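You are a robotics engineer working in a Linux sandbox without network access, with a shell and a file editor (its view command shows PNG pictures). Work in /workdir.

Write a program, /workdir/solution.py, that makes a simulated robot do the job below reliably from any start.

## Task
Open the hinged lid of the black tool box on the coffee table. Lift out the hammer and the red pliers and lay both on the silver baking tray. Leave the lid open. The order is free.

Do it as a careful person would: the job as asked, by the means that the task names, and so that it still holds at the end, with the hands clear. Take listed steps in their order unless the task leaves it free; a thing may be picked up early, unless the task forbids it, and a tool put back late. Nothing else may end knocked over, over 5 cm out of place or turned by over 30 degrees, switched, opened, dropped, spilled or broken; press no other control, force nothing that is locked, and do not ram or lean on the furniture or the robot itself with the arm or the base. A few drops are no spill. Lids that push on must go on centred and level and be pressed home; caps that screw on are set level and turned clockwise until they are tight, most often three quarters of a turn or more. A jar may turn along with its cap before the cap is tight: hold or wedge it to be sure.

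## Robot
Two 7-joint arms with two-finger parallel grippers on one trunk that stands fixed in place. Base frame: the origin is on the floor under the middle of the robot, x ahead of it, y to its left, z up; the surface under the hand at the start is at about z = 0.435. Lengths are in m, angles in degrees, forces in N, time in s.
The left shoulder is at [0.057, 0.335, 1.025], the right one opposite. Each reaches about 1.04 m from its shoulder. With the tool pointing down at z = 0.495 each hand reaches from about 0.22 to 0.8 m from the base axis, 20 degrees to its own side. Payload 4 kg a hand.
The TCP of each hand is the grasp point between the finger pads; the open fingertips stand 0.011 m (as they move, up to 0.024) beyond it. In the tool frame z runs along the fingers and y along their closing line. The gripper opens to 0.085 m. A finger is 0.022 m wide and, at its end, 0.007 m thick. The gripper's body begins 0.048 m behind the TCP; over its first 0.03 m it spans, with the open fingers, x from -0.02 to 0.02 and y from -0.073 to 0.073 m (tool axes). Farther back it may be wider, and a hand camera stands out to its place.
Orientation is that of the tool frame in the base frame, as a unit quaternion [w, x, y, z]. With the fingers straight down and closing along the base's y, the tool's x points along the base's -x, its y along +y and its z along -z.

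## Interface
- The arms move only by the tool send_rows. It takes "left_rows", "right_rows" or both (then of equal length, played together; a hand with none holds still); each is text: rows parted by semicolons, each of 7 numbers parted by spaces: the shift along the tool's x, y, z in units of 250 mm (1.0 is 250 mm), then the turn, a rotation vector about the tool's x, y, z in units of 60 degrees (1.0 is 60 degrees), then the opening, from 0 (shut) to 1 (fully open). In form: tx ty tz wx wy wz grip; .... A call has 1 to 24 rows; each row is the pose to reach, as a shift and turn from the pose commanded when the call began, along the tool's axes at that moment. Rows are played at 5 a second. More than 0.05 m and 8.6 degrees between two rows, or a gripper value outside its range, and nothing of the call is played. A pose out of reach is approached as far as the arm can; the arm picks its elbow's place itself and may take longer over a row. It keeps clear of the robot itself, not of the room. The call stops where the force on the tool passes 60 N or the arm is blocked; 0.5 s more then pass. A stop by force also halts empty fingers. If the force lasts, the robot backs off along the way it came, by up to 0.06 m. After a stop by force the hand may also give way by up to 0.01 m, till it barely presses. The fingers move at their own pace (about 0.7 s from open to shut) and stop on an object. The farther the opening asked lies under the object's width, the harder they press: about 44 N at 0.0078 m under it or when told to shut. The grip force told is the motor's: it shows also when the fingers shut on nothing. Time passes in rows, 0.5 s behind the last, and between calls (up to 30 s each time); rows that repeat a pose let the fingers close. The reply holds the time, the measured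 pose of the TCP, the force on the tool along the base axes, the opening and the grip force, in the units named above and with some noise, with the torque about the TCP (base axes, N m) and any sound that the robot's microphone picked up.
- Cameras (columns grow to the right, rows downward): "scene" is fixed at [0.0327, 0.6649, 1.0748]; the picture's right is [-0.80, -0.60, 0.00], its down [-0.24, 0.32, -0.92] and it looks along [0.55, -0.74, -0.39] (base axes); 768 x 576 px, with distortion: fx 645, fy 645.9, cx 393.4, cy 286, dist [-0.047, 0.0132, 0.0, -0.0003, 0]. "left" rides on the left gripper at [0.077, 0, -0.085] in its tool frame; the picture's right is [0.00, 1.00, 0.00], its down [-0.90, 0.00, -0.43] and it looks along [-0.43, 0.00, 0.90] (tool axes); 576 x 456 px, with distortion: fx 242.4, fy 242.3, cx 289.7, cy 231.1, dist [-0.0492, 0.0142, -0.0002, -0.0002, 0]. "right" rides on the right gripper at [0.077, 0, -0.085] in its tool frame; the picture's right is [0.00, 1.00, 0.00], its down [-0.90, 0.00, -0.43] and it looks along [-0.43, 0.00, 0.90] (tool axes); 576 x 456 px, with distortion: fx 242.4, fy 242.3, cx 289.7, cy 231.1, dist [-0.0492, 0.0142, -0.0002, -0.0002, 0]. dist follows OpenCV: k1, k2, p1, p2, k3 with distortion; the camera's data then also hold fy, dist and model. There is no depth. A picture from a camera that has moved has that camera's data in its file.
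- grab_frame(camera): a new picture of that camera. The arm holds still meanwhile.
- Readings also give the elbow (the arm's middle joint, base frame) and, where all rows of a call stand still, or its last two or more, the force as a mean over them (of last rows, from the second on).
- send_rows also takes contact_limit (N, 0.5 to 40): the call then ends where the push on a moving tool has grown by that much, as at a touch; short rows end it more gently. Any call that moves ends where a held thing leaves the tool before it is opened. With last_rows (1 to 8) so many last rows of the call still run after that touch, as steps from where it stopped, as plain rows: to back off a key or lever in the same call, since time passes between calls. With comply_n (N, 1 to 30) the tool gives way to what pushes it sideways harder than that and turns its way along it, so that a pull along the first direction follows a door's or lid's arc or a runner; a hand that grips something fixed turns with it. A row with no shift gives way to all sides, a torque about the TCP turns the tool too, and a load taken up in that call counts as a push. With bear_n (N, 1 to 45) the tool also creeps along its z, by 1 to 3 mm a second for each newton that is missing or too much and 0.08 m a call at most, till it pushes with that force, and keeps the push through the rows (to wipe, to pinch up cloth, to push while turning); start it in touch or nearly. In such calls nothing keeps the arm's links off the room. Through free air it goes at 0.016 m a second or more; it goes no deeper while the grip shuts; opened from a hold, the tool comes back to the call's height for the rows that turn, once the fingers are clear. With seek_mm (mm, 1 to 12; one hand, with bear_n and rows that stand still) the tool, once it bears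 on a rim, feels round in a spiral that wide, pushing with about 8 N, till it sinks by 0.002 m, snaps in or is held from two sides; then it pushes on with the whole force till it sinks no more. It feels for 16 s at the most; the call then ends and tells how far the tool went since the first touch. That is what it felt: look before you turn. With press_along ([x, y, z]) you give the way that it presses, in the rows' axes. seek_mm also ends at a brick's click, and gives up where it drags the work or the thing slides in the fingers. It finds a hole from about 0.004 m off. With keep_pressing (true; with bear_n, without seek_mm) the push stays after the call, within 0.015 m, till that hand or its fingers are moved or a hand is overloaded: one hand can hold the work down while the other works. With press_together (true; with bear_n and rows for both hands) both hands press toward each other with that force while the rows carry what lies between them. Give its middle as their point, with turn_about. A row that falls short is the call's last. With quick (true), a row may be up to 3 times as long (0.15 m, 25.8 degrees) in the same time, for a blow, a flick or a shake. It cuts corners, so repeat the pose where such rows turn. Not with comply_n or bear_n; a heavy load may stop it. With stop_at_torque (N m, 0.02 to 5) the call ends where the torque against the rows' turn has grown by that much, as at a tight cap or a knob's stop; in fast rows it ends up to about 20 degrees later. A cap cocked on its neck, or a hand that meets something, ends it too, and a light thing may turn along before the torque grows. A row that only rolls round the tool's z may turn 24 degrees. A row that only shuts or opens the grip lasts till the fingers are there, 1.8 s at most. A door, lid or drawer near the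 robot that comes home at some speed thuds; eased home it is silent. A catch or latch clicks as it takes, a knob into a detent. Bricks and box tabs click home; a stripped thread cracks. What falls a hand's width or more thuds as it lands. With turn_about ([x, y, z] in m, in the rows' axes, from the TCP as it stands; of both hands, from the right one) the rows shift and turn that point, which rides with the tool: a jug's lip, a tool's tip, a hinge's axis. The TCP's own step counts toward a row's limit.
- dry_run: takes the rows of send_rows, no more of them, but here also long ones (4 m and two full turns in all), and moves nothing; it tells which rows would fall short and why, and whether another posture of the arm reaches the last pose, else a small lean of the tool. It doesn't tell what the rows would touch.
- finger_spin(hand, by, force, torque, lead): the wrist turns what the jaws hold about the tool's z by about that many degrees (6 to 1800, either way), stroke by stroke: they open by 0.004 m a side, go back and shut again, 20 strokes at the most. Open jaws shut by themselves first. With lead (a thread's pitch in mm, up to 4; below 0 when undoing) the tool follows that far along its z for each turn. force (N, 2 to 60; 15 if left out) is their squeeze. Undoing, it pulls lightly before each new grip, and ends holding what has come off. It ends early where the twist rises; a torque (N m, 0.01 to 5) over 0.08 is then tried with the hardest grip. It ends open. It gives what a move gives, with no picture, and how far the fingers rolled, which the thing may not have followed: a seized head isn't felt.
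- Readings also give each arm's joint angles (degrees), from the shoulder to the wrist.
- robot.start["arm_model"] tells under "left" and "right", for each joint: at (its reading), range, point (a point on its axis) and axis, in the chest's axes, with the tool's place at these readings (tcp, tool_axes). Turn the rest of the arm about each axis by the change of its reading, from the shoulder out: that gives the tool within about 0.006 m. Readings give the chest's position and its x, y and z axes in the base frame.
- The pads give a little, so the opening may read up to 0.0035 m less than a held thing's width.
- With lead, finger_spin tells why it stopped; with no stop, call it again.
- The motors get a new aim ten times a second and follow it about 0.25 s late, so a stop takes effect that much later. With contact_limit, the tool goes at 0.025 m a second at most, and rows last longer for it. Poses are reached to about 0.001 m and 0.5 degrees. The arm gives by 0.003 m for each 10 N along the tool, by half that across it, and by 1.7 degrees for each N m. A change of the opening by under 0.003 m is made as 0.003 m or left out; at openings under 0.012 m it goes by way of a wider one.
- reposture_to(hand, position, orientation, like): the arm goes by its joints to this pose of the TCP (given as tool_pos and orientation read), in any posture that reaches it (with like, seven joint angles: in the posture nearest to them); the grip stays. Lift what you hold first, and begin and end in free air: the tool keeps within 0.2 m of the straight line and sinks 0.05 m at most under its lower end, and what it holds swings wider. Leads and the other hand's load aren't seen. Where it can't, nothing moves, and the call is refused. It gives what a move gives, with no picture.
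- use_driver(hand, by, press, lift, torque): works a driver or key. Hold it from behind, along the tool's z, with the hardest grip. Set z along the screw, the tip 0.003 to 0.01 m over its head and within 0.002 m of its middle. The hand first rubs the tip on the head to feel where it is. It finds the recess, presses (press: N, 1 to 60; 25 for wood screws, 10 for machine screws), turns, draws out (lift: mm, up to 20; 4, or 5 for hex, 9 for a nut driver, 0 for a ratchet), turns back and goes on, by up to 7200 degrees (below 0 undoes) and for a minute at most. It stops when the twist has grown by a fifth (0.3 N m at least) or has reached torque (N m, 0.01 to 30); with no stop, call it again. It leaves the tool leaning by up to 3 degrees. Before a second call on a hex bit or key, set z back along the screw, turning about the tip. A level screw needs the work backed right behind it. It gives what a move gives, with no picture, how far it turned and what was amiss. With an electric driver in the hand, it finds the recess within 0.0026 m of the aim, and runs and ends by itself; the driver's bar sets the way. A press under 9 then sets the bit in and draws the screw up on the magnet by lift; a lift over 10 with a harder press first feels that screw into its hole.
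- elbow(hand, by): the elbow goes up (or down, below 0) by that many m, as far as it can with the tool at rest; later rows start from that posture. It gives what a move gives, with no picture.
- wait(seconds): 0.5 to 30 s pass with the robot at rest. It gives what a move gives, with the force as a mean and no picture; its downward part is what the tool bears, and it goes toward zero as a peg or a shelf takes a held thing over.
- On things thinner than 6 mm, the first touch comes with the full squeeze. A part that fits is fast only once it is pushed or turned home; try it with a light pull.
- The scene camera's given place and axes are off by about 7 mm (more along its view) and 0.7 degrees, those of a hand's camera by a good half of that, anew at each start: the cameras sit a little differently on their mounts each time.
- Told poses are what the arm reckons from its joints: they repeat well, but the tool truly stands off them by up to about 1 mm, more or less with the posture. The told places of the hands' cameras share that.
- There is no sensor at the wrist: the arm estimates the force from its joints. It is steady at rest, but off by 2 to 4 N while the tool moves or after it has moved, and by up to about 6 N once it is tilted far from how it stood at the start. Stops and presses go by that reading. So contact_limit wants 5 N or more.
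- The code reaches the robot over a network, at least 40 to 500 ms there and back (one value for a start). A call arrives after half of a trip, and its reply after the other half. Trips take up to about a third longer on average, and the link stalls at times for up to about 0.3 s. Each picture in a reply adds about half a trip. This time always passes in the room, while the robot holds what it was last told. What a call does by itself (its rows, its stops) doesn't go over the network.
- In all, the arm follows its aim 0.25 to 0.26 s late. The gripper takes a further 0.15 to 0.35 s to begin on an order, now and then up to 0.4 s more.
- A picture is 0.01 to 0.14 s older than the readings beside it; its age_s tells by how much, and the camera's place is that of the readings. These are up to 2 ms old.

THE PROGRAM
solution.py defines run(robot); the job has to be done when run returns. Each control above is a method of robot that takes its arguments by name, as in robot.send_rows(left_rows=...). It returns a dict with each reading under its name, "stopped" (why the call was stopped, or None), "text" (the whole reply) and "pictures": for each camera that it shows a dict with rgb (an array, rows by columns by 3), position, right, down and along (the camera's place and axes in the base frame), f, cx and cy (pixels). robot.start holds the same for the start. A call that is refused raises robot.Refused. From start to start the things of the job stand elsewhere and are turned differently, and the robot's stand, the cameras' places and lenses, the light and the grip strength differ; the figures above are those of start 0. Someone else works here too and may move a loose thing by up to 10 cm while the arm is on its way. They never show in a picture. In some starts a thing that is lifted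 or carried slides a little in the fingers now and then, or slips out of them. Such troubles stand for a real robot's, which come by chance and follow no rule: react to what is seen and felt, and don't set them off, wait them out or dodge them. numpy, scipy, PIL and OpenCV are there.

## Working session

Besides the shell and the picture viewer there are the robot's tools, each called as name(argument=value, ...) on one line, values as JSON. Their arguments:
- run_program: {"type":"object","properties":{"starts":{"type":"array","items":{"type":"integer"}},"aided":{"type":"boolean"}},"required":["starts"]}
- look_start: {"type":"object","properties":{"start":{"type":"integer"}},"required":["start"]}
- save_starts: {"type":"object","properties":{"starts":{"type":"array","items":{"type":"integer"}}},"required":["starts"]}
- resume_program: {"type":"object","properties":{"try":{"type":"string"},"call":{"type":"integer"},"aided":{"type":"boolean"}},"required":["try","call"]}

Start 0 reads:
clock: 0.0
left_tool_pos: [0.562, 0.2787, 0.9157]
left_orientation: [0.001, 0.0, 1.0, 0.0]
left_force: [0.0, 0.0, 0.0]
left_ft_torque: [0.0, 0.0, 0.0]
left_finger_gap: 0.0852
left_gripper_force: 0.0
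left_joint angles: [-28.2, 50.8, -67.3, 84.5, 47.4, 76.2, 137.2]
left_elbow: [0.34, 0.49, 1.2949]
right_tool_pos: [0.5274, -0.1309, 0.9269]
right_orientation: [0.0, 0.001, 1.0, 0.0]
right_force: [0.0, 0.0, 0.0]
right_ft_torque: [0.0, 0.0, 0.0]
right_finger_gap: 0.0852
right_gripper_force: 0.0
right_joint angles: [1.6, 38.1, -37.0, 83.1, 23.8, 66.7, 137.8]
right_elbow: [0.316, -0.3298, 1.358]
chest position: [-0.0001, -0.0001, 1.0248]
chest axes: [[1.0, -0.0004, 0.0], [0.0004, 1.0, 0.0], [0.0, 0.0, 1.0]]
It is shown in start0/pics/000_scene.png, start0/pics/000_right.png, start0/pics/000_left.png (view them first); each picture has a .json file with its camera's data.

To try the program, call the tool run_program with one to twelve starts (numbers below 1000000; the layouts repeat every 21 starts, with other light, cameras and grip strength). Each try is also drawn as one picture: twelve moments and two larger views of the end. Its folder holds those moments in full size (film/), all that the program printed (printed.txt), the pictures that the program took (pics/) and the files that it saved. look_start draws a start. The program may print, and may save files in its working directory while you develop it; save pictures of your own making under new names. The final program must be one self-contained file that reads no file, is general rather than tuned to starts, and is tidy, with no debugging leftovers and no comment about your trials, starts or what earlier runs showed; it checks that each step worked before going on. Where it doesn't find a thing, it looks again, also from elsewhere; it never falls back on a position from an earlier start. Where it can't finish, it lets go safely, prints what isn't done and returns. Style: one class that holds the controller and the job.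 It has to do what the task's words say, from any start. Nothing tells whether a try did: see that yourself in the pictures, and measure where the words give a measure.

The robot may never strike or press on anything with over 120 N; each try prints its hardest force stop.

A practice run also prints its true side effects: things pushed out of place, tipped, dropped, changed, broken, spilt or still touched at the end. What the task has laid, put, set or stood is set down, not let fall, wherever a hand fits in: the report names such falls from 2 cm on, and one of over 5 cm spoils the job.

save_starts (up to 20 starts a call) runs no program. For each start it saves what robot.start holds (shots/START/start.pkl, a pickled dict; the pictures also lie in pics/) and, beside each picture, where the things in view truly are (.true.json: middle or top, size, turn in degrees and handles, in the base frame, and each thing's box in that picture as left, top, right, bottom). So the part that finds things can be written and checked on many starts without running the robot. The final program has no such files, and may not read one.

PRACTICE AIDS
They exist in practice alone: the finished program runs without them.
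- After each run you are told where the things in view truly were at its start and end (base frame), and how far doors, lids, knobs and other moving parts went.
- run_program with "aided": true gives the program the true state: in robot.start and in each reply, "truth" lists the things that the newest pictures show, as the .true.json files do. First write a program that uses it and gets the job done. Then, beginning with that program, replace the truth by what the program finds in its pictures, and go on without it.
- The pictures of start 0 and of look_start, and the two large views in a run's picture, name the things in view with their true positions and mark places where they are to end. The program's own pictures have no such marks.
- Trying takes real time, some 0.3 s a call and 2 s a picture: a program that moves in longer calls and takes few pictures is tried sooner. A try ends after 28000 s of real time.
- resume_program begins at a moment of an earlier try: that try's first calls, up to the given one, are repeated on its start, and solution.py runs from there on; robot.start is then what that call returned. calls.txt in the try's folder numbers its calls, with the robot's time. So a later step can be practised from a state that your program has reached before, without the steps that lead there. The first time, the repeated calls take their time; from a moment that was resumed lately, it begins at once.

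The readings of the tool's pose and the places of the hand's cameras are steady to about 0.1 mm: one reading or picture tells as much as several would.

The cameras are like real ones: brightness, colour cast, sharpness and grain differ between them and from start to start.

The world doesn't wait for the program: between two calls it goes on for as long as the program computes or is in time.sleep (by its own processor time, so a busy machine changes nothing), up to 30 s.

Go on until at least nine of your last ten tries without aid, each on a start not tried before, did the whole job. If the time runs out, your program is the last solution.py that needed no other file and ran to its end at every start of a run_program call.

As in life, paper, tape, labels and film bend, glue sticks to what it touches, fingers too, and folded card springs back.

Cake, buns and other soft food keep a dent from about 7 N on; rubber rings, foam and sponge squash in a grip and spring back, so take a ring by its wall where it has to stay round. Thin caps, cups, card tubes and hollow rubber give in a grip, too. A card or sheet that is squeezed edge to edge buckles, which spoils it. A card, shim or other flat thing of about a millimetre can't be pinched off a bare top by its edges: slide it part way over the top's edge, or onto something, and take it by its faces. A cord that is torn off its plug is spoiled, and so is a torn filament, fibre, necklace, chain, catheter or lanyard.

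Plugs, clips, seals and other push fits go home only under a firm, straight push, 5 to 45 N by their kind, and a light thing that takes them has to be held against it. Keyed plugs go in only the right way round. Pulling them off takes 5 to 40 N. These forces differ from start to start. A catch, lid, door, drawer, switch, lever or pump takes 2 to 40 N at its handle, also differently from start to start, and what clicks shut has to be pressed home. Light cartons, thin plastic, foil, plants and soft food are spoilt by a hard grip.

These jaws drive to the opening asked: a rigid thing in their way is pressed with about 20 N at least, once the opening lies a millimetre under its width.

```bash
cd /workdir; ls -laR . | head -50; cat start0/pics/*.json; nproc; python3 -c "import cv2, scipy, numpy, sys; print(cv2.__version__, scipy.__version__, numpy.__version__, sys.version)"
```

```text
.:
total 16
drwxr-xr-x  4 agent agent 4096 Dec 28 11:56 .
drwxr-xr-x 22 root  root  4096 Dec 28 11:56 ..
drwxr-xr-x  2 agent agent 4096 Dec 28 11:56 pics
drwxr-xr-x  3 agent agent 4096 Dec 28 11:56 start0

./pics:
total 8
drwxr-xr-x 2 agent agent 4096 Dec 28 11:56 .
drwxr-xr-x 4 agent agent 4096 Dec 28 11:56 ..

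./start0:
total 12
drwxr-xr-x 3 agent agent 4096 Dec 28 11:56 .
drwxr-xr-x 4 agent agent 4096 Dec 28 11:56 ..
drwxr-xr-x 2 agent agent 4096 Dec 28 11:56 pics

./start0/pics:
total 1192
drwxr-xr-x 2 agent agent   4096 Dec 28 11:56 .
drwxr-xr-x 3 agent agent   4096 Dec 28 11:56 ..
-rw-r--r-- 1 agent agent    275 Jan  1  1970 000_left.json
-rw-r--r-- 1 agent agent 331906 Jan  1  1970 000_left.png
-rw-r--r-- 1 agent agent    273 Jan  1  1970 000_right.json
-rw-r--r-- 1 agent agent 339264 Jan  1  1970 000_right.png
-rw-r--r-- 1 agent agent    274 Jan  1  1970 000_scene.json
-rw-r--r-- 1 agent agent 521588 Jan  1  1970 000_scene.png
{"position": [0.4855, 0.279, 0.9995], "right": [0.0001, 1.0, -0.0003], "down": [0.9018, 0.0001, 0.4321], "along": [0.4321, -0.0003, -0.9018], "f": 242.4, "cx": 289.7, "cy": 231.1, "fy": 242.3, "dist": [-0.0492, 0.0142, -0.0002, -0.0002, 0], "model": "radial", "age_s": 0.029}{"position": [0.4503, -0.131, 1.0121], "right": [0.0014, 1.0, 0.0], "down": [0.9022, -0.0013, 0.4314], "along": [0.4314, -0.0006, -0.9022], "f": 242.4, "cx": 289.7, "cy": 231.1, "fy": 242.3, "dist": [-0.0492, 0.0142, -0.0002, -0.0002, 0], "model": "radial", "age_s": 0.024}{"position": [0.0327, 0.6649, 1.0748], "right": [-0.8001, -0.5998, 0.0], "down": [-0.2364, 0.3153, -0.9191], "along": [0.5513, -0.7354, -0.3941], "f": 645.0, "cx": 393.4, "cy": 286.0, "fy": 645.9, "dist": [-0.047, 0.0132, 0.0, -0.0003, 0], "model": "radial", "age_s": 0.038}2
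4.12.0 1.16.1 2.3.5 3.13.15 (main, Aug  5 2026, 12:25:43) [GCC 15.3.0]
```

View /workdir/start0/pics/000_scene.png

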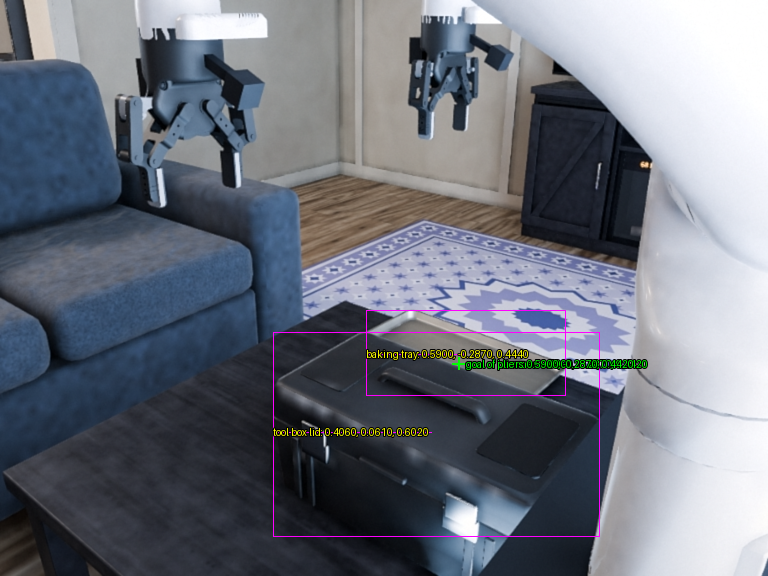

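View /workdir/start0/pics/000_right.png

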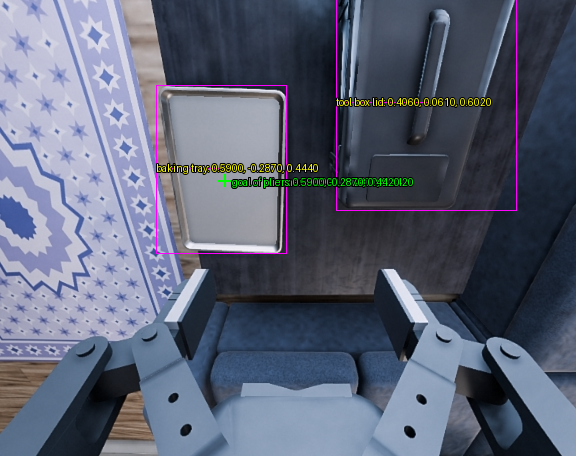

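View /workdir/start0/pics/000_left.png

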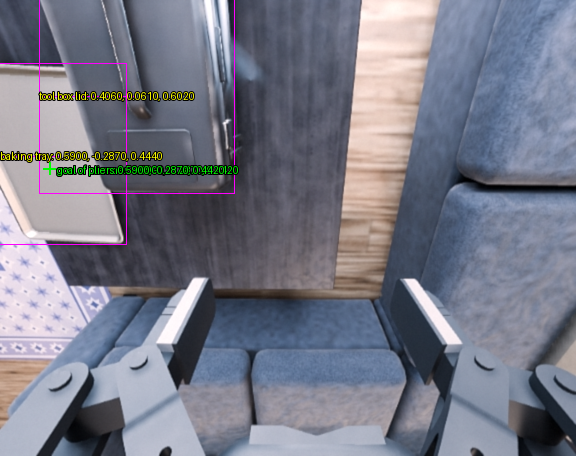

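save_starts(starts=[0,1,2,3,4,5,6,7,8,9,10,11,12,13,14,15,16,17,18,19])

```text
shots/0: start.pkl, pics/000_scene.true.json, pics/000_right.true.json, pics/000_left.true.json
shots/1: start.pkl, pics/000_scene.true.json, pics/000_right.true.json, pics/000_left.true.json
shots/2: start.pkl, pics/000_scene.true.json, pics/000_right.true.json, pics/000_left.true.json
shots/3: start.pkl, pics/000_scene.true.json, pics/000_right.true.json, pics/000_left.true.json
shots/4: start.pkl, pics/000_scene.true.json, pics/000_right.true.json, pics/000_left.true.json
shots/5: start.pkl, pics/000_scene.true.json, pics/000_right.true.json, pics/000_left.true.json
shots/6: start.pkl, pics/000_scene.true.json, pics/000_right.true.json, pics/000_left.true.json
shots/7: start.pkl, pics/000_scene.true.json, pics/000_right.true.json, pics/000_left.true.json
shots/8: start.pkl, pics/000_scene.true.json, pics/000_right.true.json, pics/000_left.true.json
shots/9: start.pkl, pics/000_scene.true.json, pics/000_right.true.json, pics/000_left.true.json
shots/10: start.pkl, pics/000_scene.true.json, pics/000_right.true.json, pics/000_left.true.json
shots/11: start.pkl, pics/000_scene.true.json, pics/000_right.true.json, pics/000_left.true.json
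shots/12: start.pkl, pics/000_scene.true.json, pics/000_right.true.json, pics/000_left.true.json
shots/13: start.pkl, pics/000_scene.true.json, pics/000_right.true.json, pics/000_left.true.json
shots/14: start.pkl, pics/000_scene.true.json, pics/000_right.true.json, pics/000_left.true.json
shots/15: start.pkl, pics/000_scene.true.json, pics/000_right.true.json, pics/000_left.true.json
shots/16: start.pkl, pics/000_scene.true.json, pics/000_right.true.json, pics/000_left.true.json
shots/17: start.pkl, pics/000_scene.true.json, pics/000_right.true.json, pics/000_left.true.json
shots/18: start.pkl, pics/000_scene.true.json, pics/000_right.true.json, pics/000_left.true.json
shots/19: start.pkl, pics/000_scene.true.json, pics/000_right.true.json, pics/000_left.true.json
```

save_starts(starts=[20,21,22,23,24,25,26,27,28,29,30,31,32,33,34,35,36,37,38,39])

```text
shots/20: start.pkl, pics/000_scene.true.json, pics/000_right.true.json, pics/000_left.true.json
shots/21: start.pkl, pics/000_scene.true.json, pics/000_right.true.json, pics/000_left.true.json
shots/22: start.pkl, pics/000_scene.true.json, pics/000_right.true.json, pics/000_left.true.json
shots/23: start.pkl, pics/000_scene.true.json, pics/000_right.true.json, pics/000_left.true.json
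shots/24: start.pkl, pics/000_scene.true.json, pics/000_right.true.json, pics/000_left.true.json
shots/25: start.pkl, pics/000_scene.true.json, pics/000_right.true.json, pics/000_left.true.json
shots/26: start.pkl, pics/000_scene.true.json, pics/000_right.true.json, pics/000_left.true.json
shots/27: start.pkl, pics/000_scene.true.json, pics/000_right.true.json, pics/000_left.true.json
shots/28: start.pkl, pics/000_scene.true.json, pics/000_right.true.json, pics/000_left.true.json
shots/29: start.pkl, pics/000_scene.true.json, pics/000_right.true.json, pics/000_left.true.json
shots/30: start.pkl, pics/000_scene.true.json, pics/000_right.true.json, pics/000_left.true.json
shots/31: start.pkl, pics/000_scene.true.json, pics/000_right.true.json, pics/000_left.true.json
shots/32: start.pkl, pics/000_scene.true.json, pics/000_right.true.json, pics/000_left.true.json
shots/33: start.pkl, pics/000_scene.true.json, pics/000_right.true.json, pics/000_left.true.json
shots/34: start.pkl, pics/000_scene.true.json, pics/000_right.true.json, pics/000_left.true.json
shots/35: start.pkl, pics/000_scene.true.json, pics/000_right.true.json, pics/000_left.true.json
shots/36: start.pkl, pics/000_scene.true.json, pics/000_right.true.json, pics/000_left.true.json
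shots/37: start.pkl, pics/000_scene.true.json, pics/000_right.true.json, pics/000_left.true.json
shots/38: start.pkl, pics/000_scene.true.json, pics/000_right.true.json, pics/000_left.true.json
shots/39: start.pkl, pics/000_scene.true.json, pics/000_right.true.json, pics/000_left.true.json
```

```bash
cd /workdir; ls shots/0 shots/0/pics; cat shots/0/pics/*.true.json; echo; python3 -c "
import pickle
d=pickle.load(open('shots/0/start.pkl','rb'))
for k,v in d.items():
    if k=='pictures':
        for c,p in v.items(): print(c,{a:(b.shape if a=='rgb' else b) for a,b in p.items()})
    else: print(k,':',v)
"
```

```text
shots/0:
pics
start.pkl

shots/0/pics:
000_left.json
000_left.png
000_left.true.json
000_right.json
000_right.png
000_right.true.json
000_scene.json
000_scene.png
000_scene.true.json
{"time_s": 0.0, "things": [{"name": "tool box lid", "centre": [0.406, 0.061, 0.602], "handles": [[0.406, 0.167, 0.565]], "moves": "turns", "axis": [1.0, 0.0, 0.0], "pivot": [0.406, -0.046, 0.559], "now": -0.0, "shut_open": [0.0, 105.0], "box": [39, -2, 234, 193]}, {"name": "baking tray", "centre": [0.59, -0.287, 0.444], "size": [0.39, 0.27, 0.018], "yaw": -3.0, "tilt": 0, "foot_top_z": [0.435, 0.453], "box": [-4, 63, 126, 244]}]}{"time_s": 0.0, "things": [{"name": "tool box lid", "centre": [0.406, 0.061, 0.602], "handles": [[0.406, 0.167, 0.565]], "moves": "turns", "axis": [1.0, 0.0, 0.0], "pivot": [0.406, -0.046, 0.559], "now": -0.0, "shut_open": [0.0, 105.0], "box": [336, -2, 516, 210]}, {"name": "baking tray", "centre": [0.59, -0.287, 0.444], "size": [0.39, 0.27, 0.018], "yaw": -3.0, "tilt": 0, "foot_top_z": [0.435, 0.453], "box": [156, 85, 286, 253]}]}{"time_s": 0.0, "things": [{"name": "tool box lid", "centre": [0.406, 0.061, 0.602], "handles": [[0.406, 0.167, 0.565]], "moves":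 "turns", "axis": [1.0, 0.0, 0.0], "pivot": [0.406, -0.046, 0.559], "now": -0.0, "shut_open": [0.0, 105.0], "box": [273, 332, 599, 536]}, {"name": "baking tray", "centre": [0.59, -0.287, 0.444], "size": [0.39, 0.27, 0.018], "yaw": -3.0, "tilt": 0, "foot_top_z": [0.435, 0.453], "box": [366, 310, 565, 395]}]}
stopped : None
text : clock: 0.0
left_tool_pos: [0.562, 0.2787, 0.9157]
left_orientation: [0.001, 0.0, 1.0, 0.0]
left_force: [0.0, 0.0, 0.0]
left_ft_torque: [0.0, 0.0, 0.0]
left_finger_gap: 0.0852
left_gripper_force: 0.0
left_joint angles: [-28.2, 50.8, -67.3, 84.5, 47.4, 76.2, 137.2]
left_elbow: [0.34, 0.49, 1.2949]
right_tool_pos: [0.5274, -0.1309, 0.9269]
right_orientation: [0.0, 0.001, 1.0, 0.0]
right_force: [0.0, 0.0, 0.0]
right_ft_torque: [0.0, 0.0, 0.0]
right_finger_gap: 0.0852
right_gripper_force: 0.0
right_joint angles: [1.6, 38.1, -37.0, 83.1, 23.8, 66.7, 137.8]
right_elbow: [0.316, -0.3298, 1.358]
chest position: [-0.0001, -0.0001, 1.0248]
chest axes: [[1.0, -0.0004, 0.0], [0.0004, 1.0, 0.0], [0.0, 0.0, 1.0]]
clock : 0.0
left_tool_pos : [0.562, 0.2787, 0.9157]
left_orientation : [0.001, 0.0, 1.0, 0.0]
left_force : [0.0, 0.0, 0.0]
left_ft_torque : [0.0, 0.0, 0.0]
left_finger_gap : 0.0852
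left_gripper_force : 0.0
left_joint angles : [-28.2, 50.8, -67.3, 84.5, 47.4, 76.2, 137.2]
left_elbow : [0.34, 0.49, 1.2949]
right_tool_pos : [0.5274, -0.1309, 0.9269]
right_orientation : [0.0, 0.001, 1.0, 0.0]
right_force : [0.0, 0.0, 0.0]
right_ft_torque : [0.0, 0.0, 0.0]
right_finger_gap : 0.0852
right_gripper_force : 0.0
right_joint angles : [1.6, 38.1, -37.0, 83.1, 23.8, 66.7, 137.8]
right_elbow : [0.316, -0.3298, 1.358]
chest position : [-0.0001, -0.0001, 1.0248]
chest axes : [[1.0, -0.0004, 0.0], [0.0004, 1.0, 0.0], [0.0, 0.0, 1.0]]
scene {'position': array([0.0327, 0.6649, 1.0748]), 'right': array([-0.8001, -0.5998,  0.    ]), 'down': array([-0.2364,  0.3153, -0.9191]), 'along': array([ 0.5513, -0.7354, -0.3941]), 'f': 645.0, 'cx': 393.4, 'cy': 286.0, 'fy': 645.9, 'dist': array([-0.047 ,  0.0132,  0.    , -0.0003,  0.    ]), 'model': 'radial', 'age_s': 0.038, 'rgb': (576, 768, 3)}
right {'position': array([ 0.4503, -0.131 ,  1.0121]), 'right': array([0.0014, 1.    , 0.    ]), 'down': array([ 0.9022, -0.0013,  0.4314]), 'along': array([ 4.314e-01, -6.000e-04, -9.022e-01]), 'f': 242.4, 'cx': 289.7, 'cy': 231.1, 'fy': 242.3, 'dist': array([-0.0492,  0.0142, -0.0002, -0.0002,  0.    ]), 'model': 'radial', 'age_s': 0.024, 'rgb': (456, 576, 3)}
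left {'position': array([0.4855, 0.279 , 0.9995]), 'right': array([ 1.e-04,  1.e+00, -3.e-04]), 'down': array([9.018e-01, 1.000e-04, 4.321e-01]), 'along': array([ 4.321e-01, -3.000e-04, -9.018e-01]), 'f': 242.4, 'cx': 289.7, 'cy': 231.1, 'fy': 242.3, 'dist': array([-0.0492,  0.0142, -0.0002, -0.0002,  0.    ]), 'model': 'radial', 'age_s': 0.029, 'rgb': (456, 576, 3)}
arm_model : {'left': {'at': [-28.19, 50.79, -67.27, 84.51, 47.4, 76.21, 137.22], 'range': [[-175.0, 175.0], [-126.0, 126.0], [-175.0, 175.0], [2.0, 145.0], [-175.0, 175.0], [-117.0, 117.0], [-175.0, 175.0]], 'point': [[0.06, 0.33, -0.1284], [0.0575, 0.3347, 0.0], [0.1981, 0.4174, 0.133], [0.3397, 0.4904, 0.2706], [0.4863, 0.3491, 0.2256], [0.5617, 0.2791, 0.2005], [0.5618, 0.2789, 0.033]], 'axis': [[0.0, 0.0, -1.0], [-0.4724, 0.8814, 0.0], [0.6829, 0.366, 0.6322], [0.3314, 0.616, -0.7147], [0.7134, -0.6593, -0.2375], [0.6789, 0.7343, 0.0006], [0.0011, -0.0002, -1.0]], 'slides': [False, False, False, False, False, False, False], 'tcp': [0.5619, 0.2789, -0.109], 'tool_axes': [[-1.0, -0.0005, -0.0011], [-0.0005, 1.0, -0.0002], [0.0011, -0.0002, -1.0]]}, 'right': {'at': [1.59, 38.08, -36.96, 83.15, 23.85, 66.7, 137.83], 'range': [[-175.0, 175.0], [-126.0, 126.0], [-175.0, 175.0], [2.0, 145.0], [-175.0, 175.0], [-117.0, 117.0], [-175.0, 175.0]], 'point': [[0.06, -0.33, -0.1284], [0.0602, -0.3354, 0.0], [0.19, -0.3381, 0.1656], [0.3166, -0.3295, 0.3336], [0.4554, -0.1961, 0.2535], [0.5275, -0.1307, 0.2116], [0.5274, -0.1306, 0.0442]], 'axis': [[0.0, 0.0, 1.0], [-0.0278, 0.9996, 0.0], [-0.6166, -0.0171, -0.7871], [-0.4953, 0.7856, 0.3709], [-0.6812, -0.6161, 0.3954], [-0.6709, 0.7415, -0.0005], [-0.0004, 0.0003, 1.0]], 'slides': [False, False, False, False, False, False, False], 'tcp': [0.5275, -0.1307, -0.0979], 'tool_axes':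 [[-1.0, 0.0006, -0.0004], [0.0006, 1.0, -0.0003], [0.0004, -0.0003, -1.0]]}}
```

```bash
cd /workdir; mkdir -p tools out; cat > tools/summ.py <<'E'
import pickle, json, numpy as np
from PIL import Image, ImageDraw
for s in range(40):
    d=pickle.load(open(f'shots/{s}/start.pkl','rb'))
    th={}
    for c in ['scene','left','right']:
        for t in json.load(open(f'shots/{s}/pics/000_{c}.true.json'))['things']:
            th[t['name']]=t
    l=th.get('tool box lid'); t=th.get('baking tray')
    print(s, 'L',d['left_tool_pos'],'R',d['right_tool_pos'])
    if l: print('   lid',l['centre'],l['handles'],'ax',l['axis'],'piv',l['pivot'],l['shut_open'], 'yaw %.1f'%np.degrees(np.arctan2(l['axis'][1],l['axis'][0])))
    if t: print('   tray',t['centre'],t['size'],t['yaw'],t['foot_top_z'])
    for k in th:
        if k not in('tool box lid','baking tray'): print('   ',th[k])
for g in range(0,21,6):
    W=Image.new('RGB',(3*600,6*380//1))
    W=Image.new('RGB',(3*480,6*380))
    for i,s in enumerate(range(g,min(g+6,21))):
        d=pickle.load(open(f'shots/{s}/start.pkl','rb'))
        for j,c in enumerate(['scene','right','left']):
            im=Image.fromarray(d['pictures'][c]['rgb']).resize((480,380))
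            ImageDraw.Draw(im).text((5,5),f'{s} {c}',fill=(255,255,0))
            W.paste(im,(j*480,i*380))
    W.save(f'out/m{g}.jpg',quality=90)
E
python3 tools/summ.py
```

```text
0 L [0.562, 0.2787, 0.9157] R [0.5274, -0.1309, 0.9269]
   lid [0.406, 0.061, 0.602] [[0.406, 0.167, 0.565]] ax [1.0, 0.0, 0.0] piv [0.406, -0.046, 0.559] [0.0, 105.0] yaw 0.0
   tray [0.59, -0.287, 0.444] [0.39, 0.27, 0.018] -3.0 [0.435, 0.453]
1 L [0.5287, 0.3756, 1.0066] R [0.527, -0.1307, 0.9593]
   lid [0.572, 0.111, 0.602] [[0.572, 0.217, 0.565]] ax [1.0, 0.0, 0.0] piv [0.572, 0.004, 0.559] [0.0, 105.0] yaw 0.0
   tray [0.384, -0.149, 0.444] [0.39, 0.27, 0.018] -2.0 [0.435, 0.453]
2 L [0.4891, 0.2369, 0.9891] R [0.5186, -0.1619, 0.9454]
   lid [0.57, 0.065, 0.602] [[0.57, 0.171, 0.565]] ax [1.0, 0.0, 0.0] piv [0.57, -0.042, 0.559] [0.0, 105.0] yaw 0.0
   tray [0.736, -0.235, 0.444] [0.39, 0.27, 0.018] -9.0 [0.435, 0.453]
3 L [0.537, 0.3237, 0.9371] R [0.5318, -0.1157, 0.9792]
   lid [0.572, 0.111, 0.602] [[0.572, 0.217, 0.565]] ax [1.0, 0.0, 0.0] piv [0.572, 0.004, 0.559] [0.0, 105.0] yaw 0.0
   tray [0.398, -0.204, 0.444] [0.39, 0.27, 0.018] 4.0 [0.435, 0.453]
4 L [0.5511, 0.3316, 0.9097] R [0.5164, -0.1676, 1.0068]
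   lid [0.694, 0.061, 0.602] [[0.694, 0.167, 0.565]] ax [1.0, 0.0, 0.0] piv [0.694, -0.046, 0.559] [0.0, 105.0] yaw 0.0
   tray [0.611, -0.248, 0.444] [0.39, 0.27, 0.018] -167.0 [0.435, 0.453]
5 L [0.4926, 0.2295, 0.9765] R [0.5772, -0.2445, 0.9438]
   lid [0.672, 0.061, 0.602] [[0.672, 0.167, 0.565]] ax [1.0, 0.0, 0.0] piv [0.672, -0.046, 0.559] [0.0, 105.0] yaw 0.0
   tray [0.635, -0.267, 0.444] [0.39, 0.27, 0.018] 172.0 [0.435, 0.453]
6 L [0.5308, 0.3684, 0.983] R [0.5334, -0.1025, 0.9968]
   lid [0.645, 0.111, 0.602] [[0.645, 0.217, 0.565]] ax [1.0, 0.0, 0.0] piv [0.645, 0.004, 0.559] [0.0, 105.0] yaw 0.0
   tray [0.736, -0.205, 0.444] [0.39, 0.27, 0.018] -12.0 [0.435, 0.453]
7 L [0.5808, 0.4476, 0.9065] R [0.4581, -0.0464, 0.9386]
   lid [0.57, 0.166, 0.602] [[0.57, 0.272, 0.565]] ax [1.0, 0.0, 0.0] piv [0.57, 0.059, 0.559] [0.0, 105.0] yaw 0.0
   tray [0.497, -0.185, 0.444] [0.39, 0.27, 0.018] -72.0 [0.435, 0.453]
8 L [0.5716, 0.2579, 0.9306] R [0.5147, -0.1732, 1.0023]
   lid [0.678, 0.061, 0.602] [[0.678, 0.167, 0.565]] ax [1.0, 0.0, 0.0] piv [0.678, -0.046, 0.559] [0.0, 105.0] yaw 0.0
   tray [0.584, -0.257, 0.444] [0.39, 0.27, 0.018] 3.0 [0.435, 0.453]
9 L [0.5208, 0.3492, 0.9837] R [0.5681, -0.1773, 0.9207]
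   lid [0.467, 0.111, 0.602] [[0.467, 0.217, 0.565]] ax [1.0, 0.0, 0.0] piv [0.467, 0.004, 0.559] [0.0, 105.0] yaw 0.0
   tray [0.555, -0.169, 0.444] [0.39, 0.27, 0.018] 2.0 [0.435, 0.453]
10 L [0.5421, 0.3144, 0.9995] R [0.5266, -0.1349, 0.9839]
   lid [0.433, 0.061, 0.602] [[0.433, 0.167, 0.565]] ax [1.0, 0.0, 0.0] piv [0.433, -0.046, 0.559] [0.0, 105.0] yaw 0.0
   tray [0.421, -0.227, 0.444] [0.39, 0.27, 0.018] -1.0 [0.435, 0.453]
11 L [0.546, 0.4067, 0.9833] R [0.5296, -0.1216, 0.9326]
   lid [0.57, 0.161, 0.602] [[0.57, 0.267, 0.565]] ax [1.0, 0.0, 0.0] piv [0.57, 0.054, 0.559] [0.0, 105.0] yaw 0.0
   tray [0.525, -0.232, 0.444] [0.39, 0.27, 0.018] 177.0 [0.435, 0.453]
12 L [0.5771, 0.3137, 0.9563] R [0.5341, -0.0987, 0.8981]
   lid [0.613, 0.111, 0.602] [[0.613, 0.217, 0.565]] ax [1.0, 0.0, 0.0] piv [0.613, 0.004, 0.559] [0.0, 105.0] yaw 0.0
   tray [0.639, -0.204, 0.444] [0.39, 0.27, 0.018] -177.0 [0.435, 0.453]
13 L [0.5972, 0.4578, 0.939] R [0.5209, -0.1543, 0.936]
   lid [0.718, 0.161, 0.602] [[0.718, 0.267, 0.565]] ax [1.0, 0.0, 0.0] piv [0.718, 0.054, 0.559] [0.0, 105.0] yaw 0.0
   tray [0.617, -0.183, 0.444] [0.39, 0.27, 0.018] 177.0 [0.435, 0.453]
14 L [0.4845, 0.3985, 0.9879] R [0.5238, -0.1445, 0.9676]
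   lid [0.696, 0.161, 0.602] [[0.696, 0.267, 0.565]] ax [1.0, 0.0, 0.0] piv [0.696, 0.054, 0.559] [0.0, 105.0] yaw 0.0
   tray [0.676, -0.155, 0.444] [0.39, 0.27, 0.018] -176.0 [0.435, 0.453]
15 L [0.5413, 0.3159, 0.935] R [0.4541, -0.0705, 0.9072]
   lid [0.706, 0.161, 0.602] [[0.706, 0.267, 0.565]] ax [1.0, 0.0, 0.0] piv [0.706, 0.054, 0.559] [0.0, 105.0] yaw 0.0
   tray [0.662, -0.143, 0.444] [0.39, 0.27, 0.018] -173.0 [0.435, 0.453]
16 L [0.5654, 0.2724, 0.9212] R [0.5197, -0.1599, 1.0047]
   lid [0.52, 0.073, 0.602] [[0.52, 0.179, 0.565]] ax [1.0, 0.0, 0.0] piv [0.52, -0.034, 0.559] [0.0, 105.0] yaw 0.0
   tray [0.52, -0.238, 0.444] [0.39, 0.27, 0.018] 180.0 [0.435, 0.453]
17 L [0.4913, 0.3107, 0.8994] R [0.5302, -0.12, 0.8981]
   lid [0.581, 0.161, 0.602] [[0.581, 0.267, 0.565]] ax [1.0, 0.0, 0.0] piv [0.581, 0.054, 0.559] [0.0, 105.0] yaw 0.0
   tray [0.604, -0.167, 0.444] [0.39, 0.27, 0.018] 166.0 [0.435, 0.453]
18 L [0.5446, 0.3105, 0.9348] R [0.5786, -0.1959, 0.9302]
   lid [0.652, 0.111, 0.602] [[0.652, 0.217, 0.565]] ax [1.0, 0.0, 0.0] piv [0.652, 0.004, 0.559] [0.0, 105.0] yaw 0.0
   tray [0.638, -0.194, 0.444] [0.39, 0.27, 0.018] -164.0 [0.435, 0.453]
19 L [0.5838, 0.2269, 0.8983] R [0.5942, -0.1965, 0.9182]
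   lid [0.674, 0.061, 0.602] [[0.674, 0.167, 0.565]] ax [1.0, 0.0, 0.0] piv [0.674, -0.046, 0.559] [0.0, 105.0] yaw 0.0
   tray [0.657, -0.27, 0.444] [0.39, 0.27, 0.018] -12.0 [0.435, 0.453]
20 L [0.5515, 0.298, 0.9027] R [0.5304, -0.1182, 0.9203]
   lid [0.424, 0.061, 0.602] [[0.424, 0.167, 0.565]] ax [1.0, 0.0, 0.0] piv [0.424, -0.046, 0.559] [0.0, 105.0] yaw 0.0
   tray [0.402, -0.23, 0.444] [0.39, 0.27, 0.018] 7.0 [0.435, 0.453]
21 L [0.5849, 0.2381, 0.9264] R [0.5875, -0.218, 0.9021]
   lid [0.406, 0.061, 0.602] [[0.406, 0.167, 0.565]] ax [1.0, 0.0, 0.0] piv [0.406, -0.046, 0.559] [0.0, 105.0] yaw 0.0
   tray [0.59, -0.287, 0.444] [0.39, 0.27, 0.018] -3.0 [0.435, 0.453]
22 L [0.5107, 0.3095, 1.0064] R [0.5299, -0.1203, 0.9966]
   lid [0.572, 0.111, 0.602] [[0.572, 0.217, 0.565]] ax [1.0, 0.0, 0.0] piv [0.572, 0.004, 0.559] [0.0, 105.0] yaw 0.0
   tray [0.384, -0.149, 0.444] [0.39, 0.27, 0.018] -2.0 [0.435, 0.453]
23 L [0.5558, 0.2549, 0.9326] R [0.5247, -0.1395, 0.9718]
   lid [0.57, 0.065, 0.602] [[0.57, 0.171, 0.565]] ax [1.0, 0.0, 0.0] piv [0.57, -0.042, 0.559] [0.0, 105.0] yaw 0.0
   tray [0.736, -0.235, 0.444] [0.39, 0.27, 0.018] -9.0 [0.435, 0.453]
24 L [0.5813, 0.3951, 0.9063] R [0.5289, -0.1265, 0.9896]
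   lid [0.572, 0.111, 0.602] [[0.572, 0.217, 0.565]] ax [1.0, 0.0, 0.0] piv [0.572, 0.004, 0.559] [0.0, 105.0] yaw 0.0
   tray [0.398, -0.204, 0.444] [0.39, 0.27, 0.018] 4.0 [0.435, 0.453]
25 L [0.5663, 0.2699, 0.9578] R [0.5372, -0.225, 0.9234]
   lid [0.694, 0.061, 0.602] [[0.694, 0.167, 0.565]] ax [1.0, 0.0, 0.0] piv [0.694, -0.046, 0.559] [0.0, 105.0] yaw 0.0
   tray [0.611, -0.248, 0.444] [0.39, 0.27, 0.018] -167.0 [0.435, 0.453]
26 L [0.4809, 0.2521, 1.0062] R [0.5594, -0.2362, 0.9463]
   lid [0.672, 0.061, 0.602] [[0.672, 0.167, 0.565]] ax [1.0, 0.0, 0.0] piv [0.672, -0.046, 0.559] [0.0, 105.0] yaw 0.0
   tray [0.635, -0.267, 0.444] [0.39, 0.27, 0.018] 172.0 [0.435, 0.453]
27 L [0.5172, 0.355, 1.0064] R [0.5128, -0.1795, 0.9803]
   lid [0.645, 0.111, 0.602] [[0.645, 0.217, 0.565]] ax [1.0, 0.0, 0.0] piv [0.645, 0.004, 0.559] [0.0, 105.0] yaw 0.0
   tray [0.736, -0.205, 0.444] [0.39, 0.27, 0.018] -12.0 [0.435, 0.453]
28 L [0.4739, 0.4111, 1.0012] R [0.4572, -0.0455, 0.9259]
   lid [0.57, 0.166, 0.602] [[0.57, 0.272, 0.565]] ax [1.0, 0.0, 0.0] piv [0.57, 0.059, 0.559] [0.0, 105.0] yaw 0.0
   tray [0.497, -0.185, 0.444] [0.39, 0.27, 0.018] -72.0 [0.435, 0.453]
29 L [0.5563, 0.29, 0.9091] R [0.5132, -0.1787, 0.9549]
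   lid [0.678, 0.061, 0.602] [[0.678, 0.167, 0.565]] ax [1.0, 0.0, 0.0] piv [0.678, -0.046, 0.559] [0.0, 105.0] yaw 0.0
   tray [0.584, -0.257, 0.444] [0.39, 0.27, 0.018] 3.0 [0.435, 0.453]
30 L [0.5319, 0.3827, 0.9502] R [0.5326, -0.1052, 0.9528]
   lid [0.467, 0.111, 0.602] [[0.467, 0.217, 0.565]] ax [1.0, 0.0, 0.0] piv [0.467, 0.004, 0.559] [0.0, 105.0] yaw 0.0
   tray [0.555, -0.169, 0.444] [0.39, 0.27, 0.018] 2.0 [0.435, 0.453]
31 L [0.4839, 0.2472, 0.9923] R [0.5828, -0.2319, 0.9076]
   lid [0.433, 0.061, 0.602] [[0.433, 0.167, 0.565]] ax [1.0, 0.0, 0.0] piv [0.433, -0.046, 0.559] [0.0, 105.0] yaw 0.0
   tray [0.421, -0.227, 0.444] [0.39, 0.27, 0.018] -1.0 [0.435, 0.453]
32 L [0.5344, 0.3289, 0.9842] R [0.4581, -0.041, 0.8968]
   lid [0.57, 0.161, 0.602] [[0.57, 0.267, 0.565]] ax [1.0, 0.0, 0.0] piv [0.57, 0.054, 0.559] [0.0, 105.0] yaw 0.0
   tray [0.525, -0.232, 0.444] [0.39, 0.27, 0.018] 177.0 [0.435, 0.453]
33 L [0.5024, 0.3428, 1.0066] R [0.5265, -0.1349, 0.9993]
   lid [0.613, 0.111, 0.602] [[0.613, 0.217, 0.565]] ax [1.0, 0.0, 0.0] piv [0.613, 0.004, 0.559] [0.0, 105.0] yaw 0.0
   tray [0.639, -0.204, 0.444] [0.39, 0.27, 0.018] -177.0 [0.435, 0.453]
34 L [0.5944, 0.4613, 0.9088] R [0.5974, -0.154, 0.9139]
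   lid [0.718, 0.161, 0.602] [[0.718, 0.267, 0.565]] ax [1.0, 0.0, 0.0] piv [0.718, 0.054, 0.559] [0.0, 105.0] yaw 0.0
   tray [0.617, -0.183, 0.444] [0.39, 0.27, 0.018] 177.0 [0.435, 0.453]
35 L [0.5823, 0.477, 0.9232] R [0.5357, -0.0924, 0.9412]
   lid [0.696, 0.161, 0.602] [[0.696, 0.267, 0.565]] ax [1.0, 0.0, 0.0] piv [0.696, 0.054, 0.559] [0.0, 105.0] yaw 0.0
   tray [0.676, -0.155, 0.444] [0.39, 0.27, 0.018] -176.0 [0.435, 0.453]
36 L [0.5267, 0.3396, 0.934] R [0.4568, -0.0543, 0.9012]
   lid [0.706, 0.161, 0.602] [[0.706, 0.267, 0.565]] ax [1.0, 0.0, 0.0] piv [0.706, 0.054, 0.559] [0.0, 105.0] yaw 0.0
   tray [0.662, -0.143, 0.444] [0.39, 0.27, 0.018] -173.0 [0.435, 0.453]
37 L [0.5121, 0.3117, 1.0072] R [0.5874, -0.1723, 0.9339]
   lid [0.52, 0.073, 0.602] [[0.52, 0.179, 0.565]] ax [1.0, 0.0, 0.0] piv [0.52, -0.034, 0.559] [0.0, 105.0] yaw 0.0
   tray [0.52, -0.238, 0.444] [0.39, 0.27, 0.018] 180.0 [0.435, 0.453]
38 L [0.5981, 0.4516, 0.956] R [0.4518, -0.0851, 1.0063]
   lid [0.581, 0.161, 0.602] [[0.581, 0.267, 0.565]] ax [1.0, 0.0, 0.0] piv [0.581, 0.054, 0.559] [0.0, 105.0] yaw 0.0
   tray [0.604, -0.167, 0.444] [0.39, 0.27, 0.018] 166.0 [0.435, 0.453]
39 L [0.5424, 0.3139, 0.9305] R [0.5239, -0.1441, 0.9147]
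   lid [0.652, 0.111, 0.602] [[0.652, 0.217, 0.565]] ax [1.0, 0.0, 0.0] piv [0.652, 0.004, 0.559] [0.0, 105.0] yaw 0.0
   tray [0.638, -0.194, 0.444] [0.39, 0.27, 0.018] -164.0 [0.435, 0.453]
```

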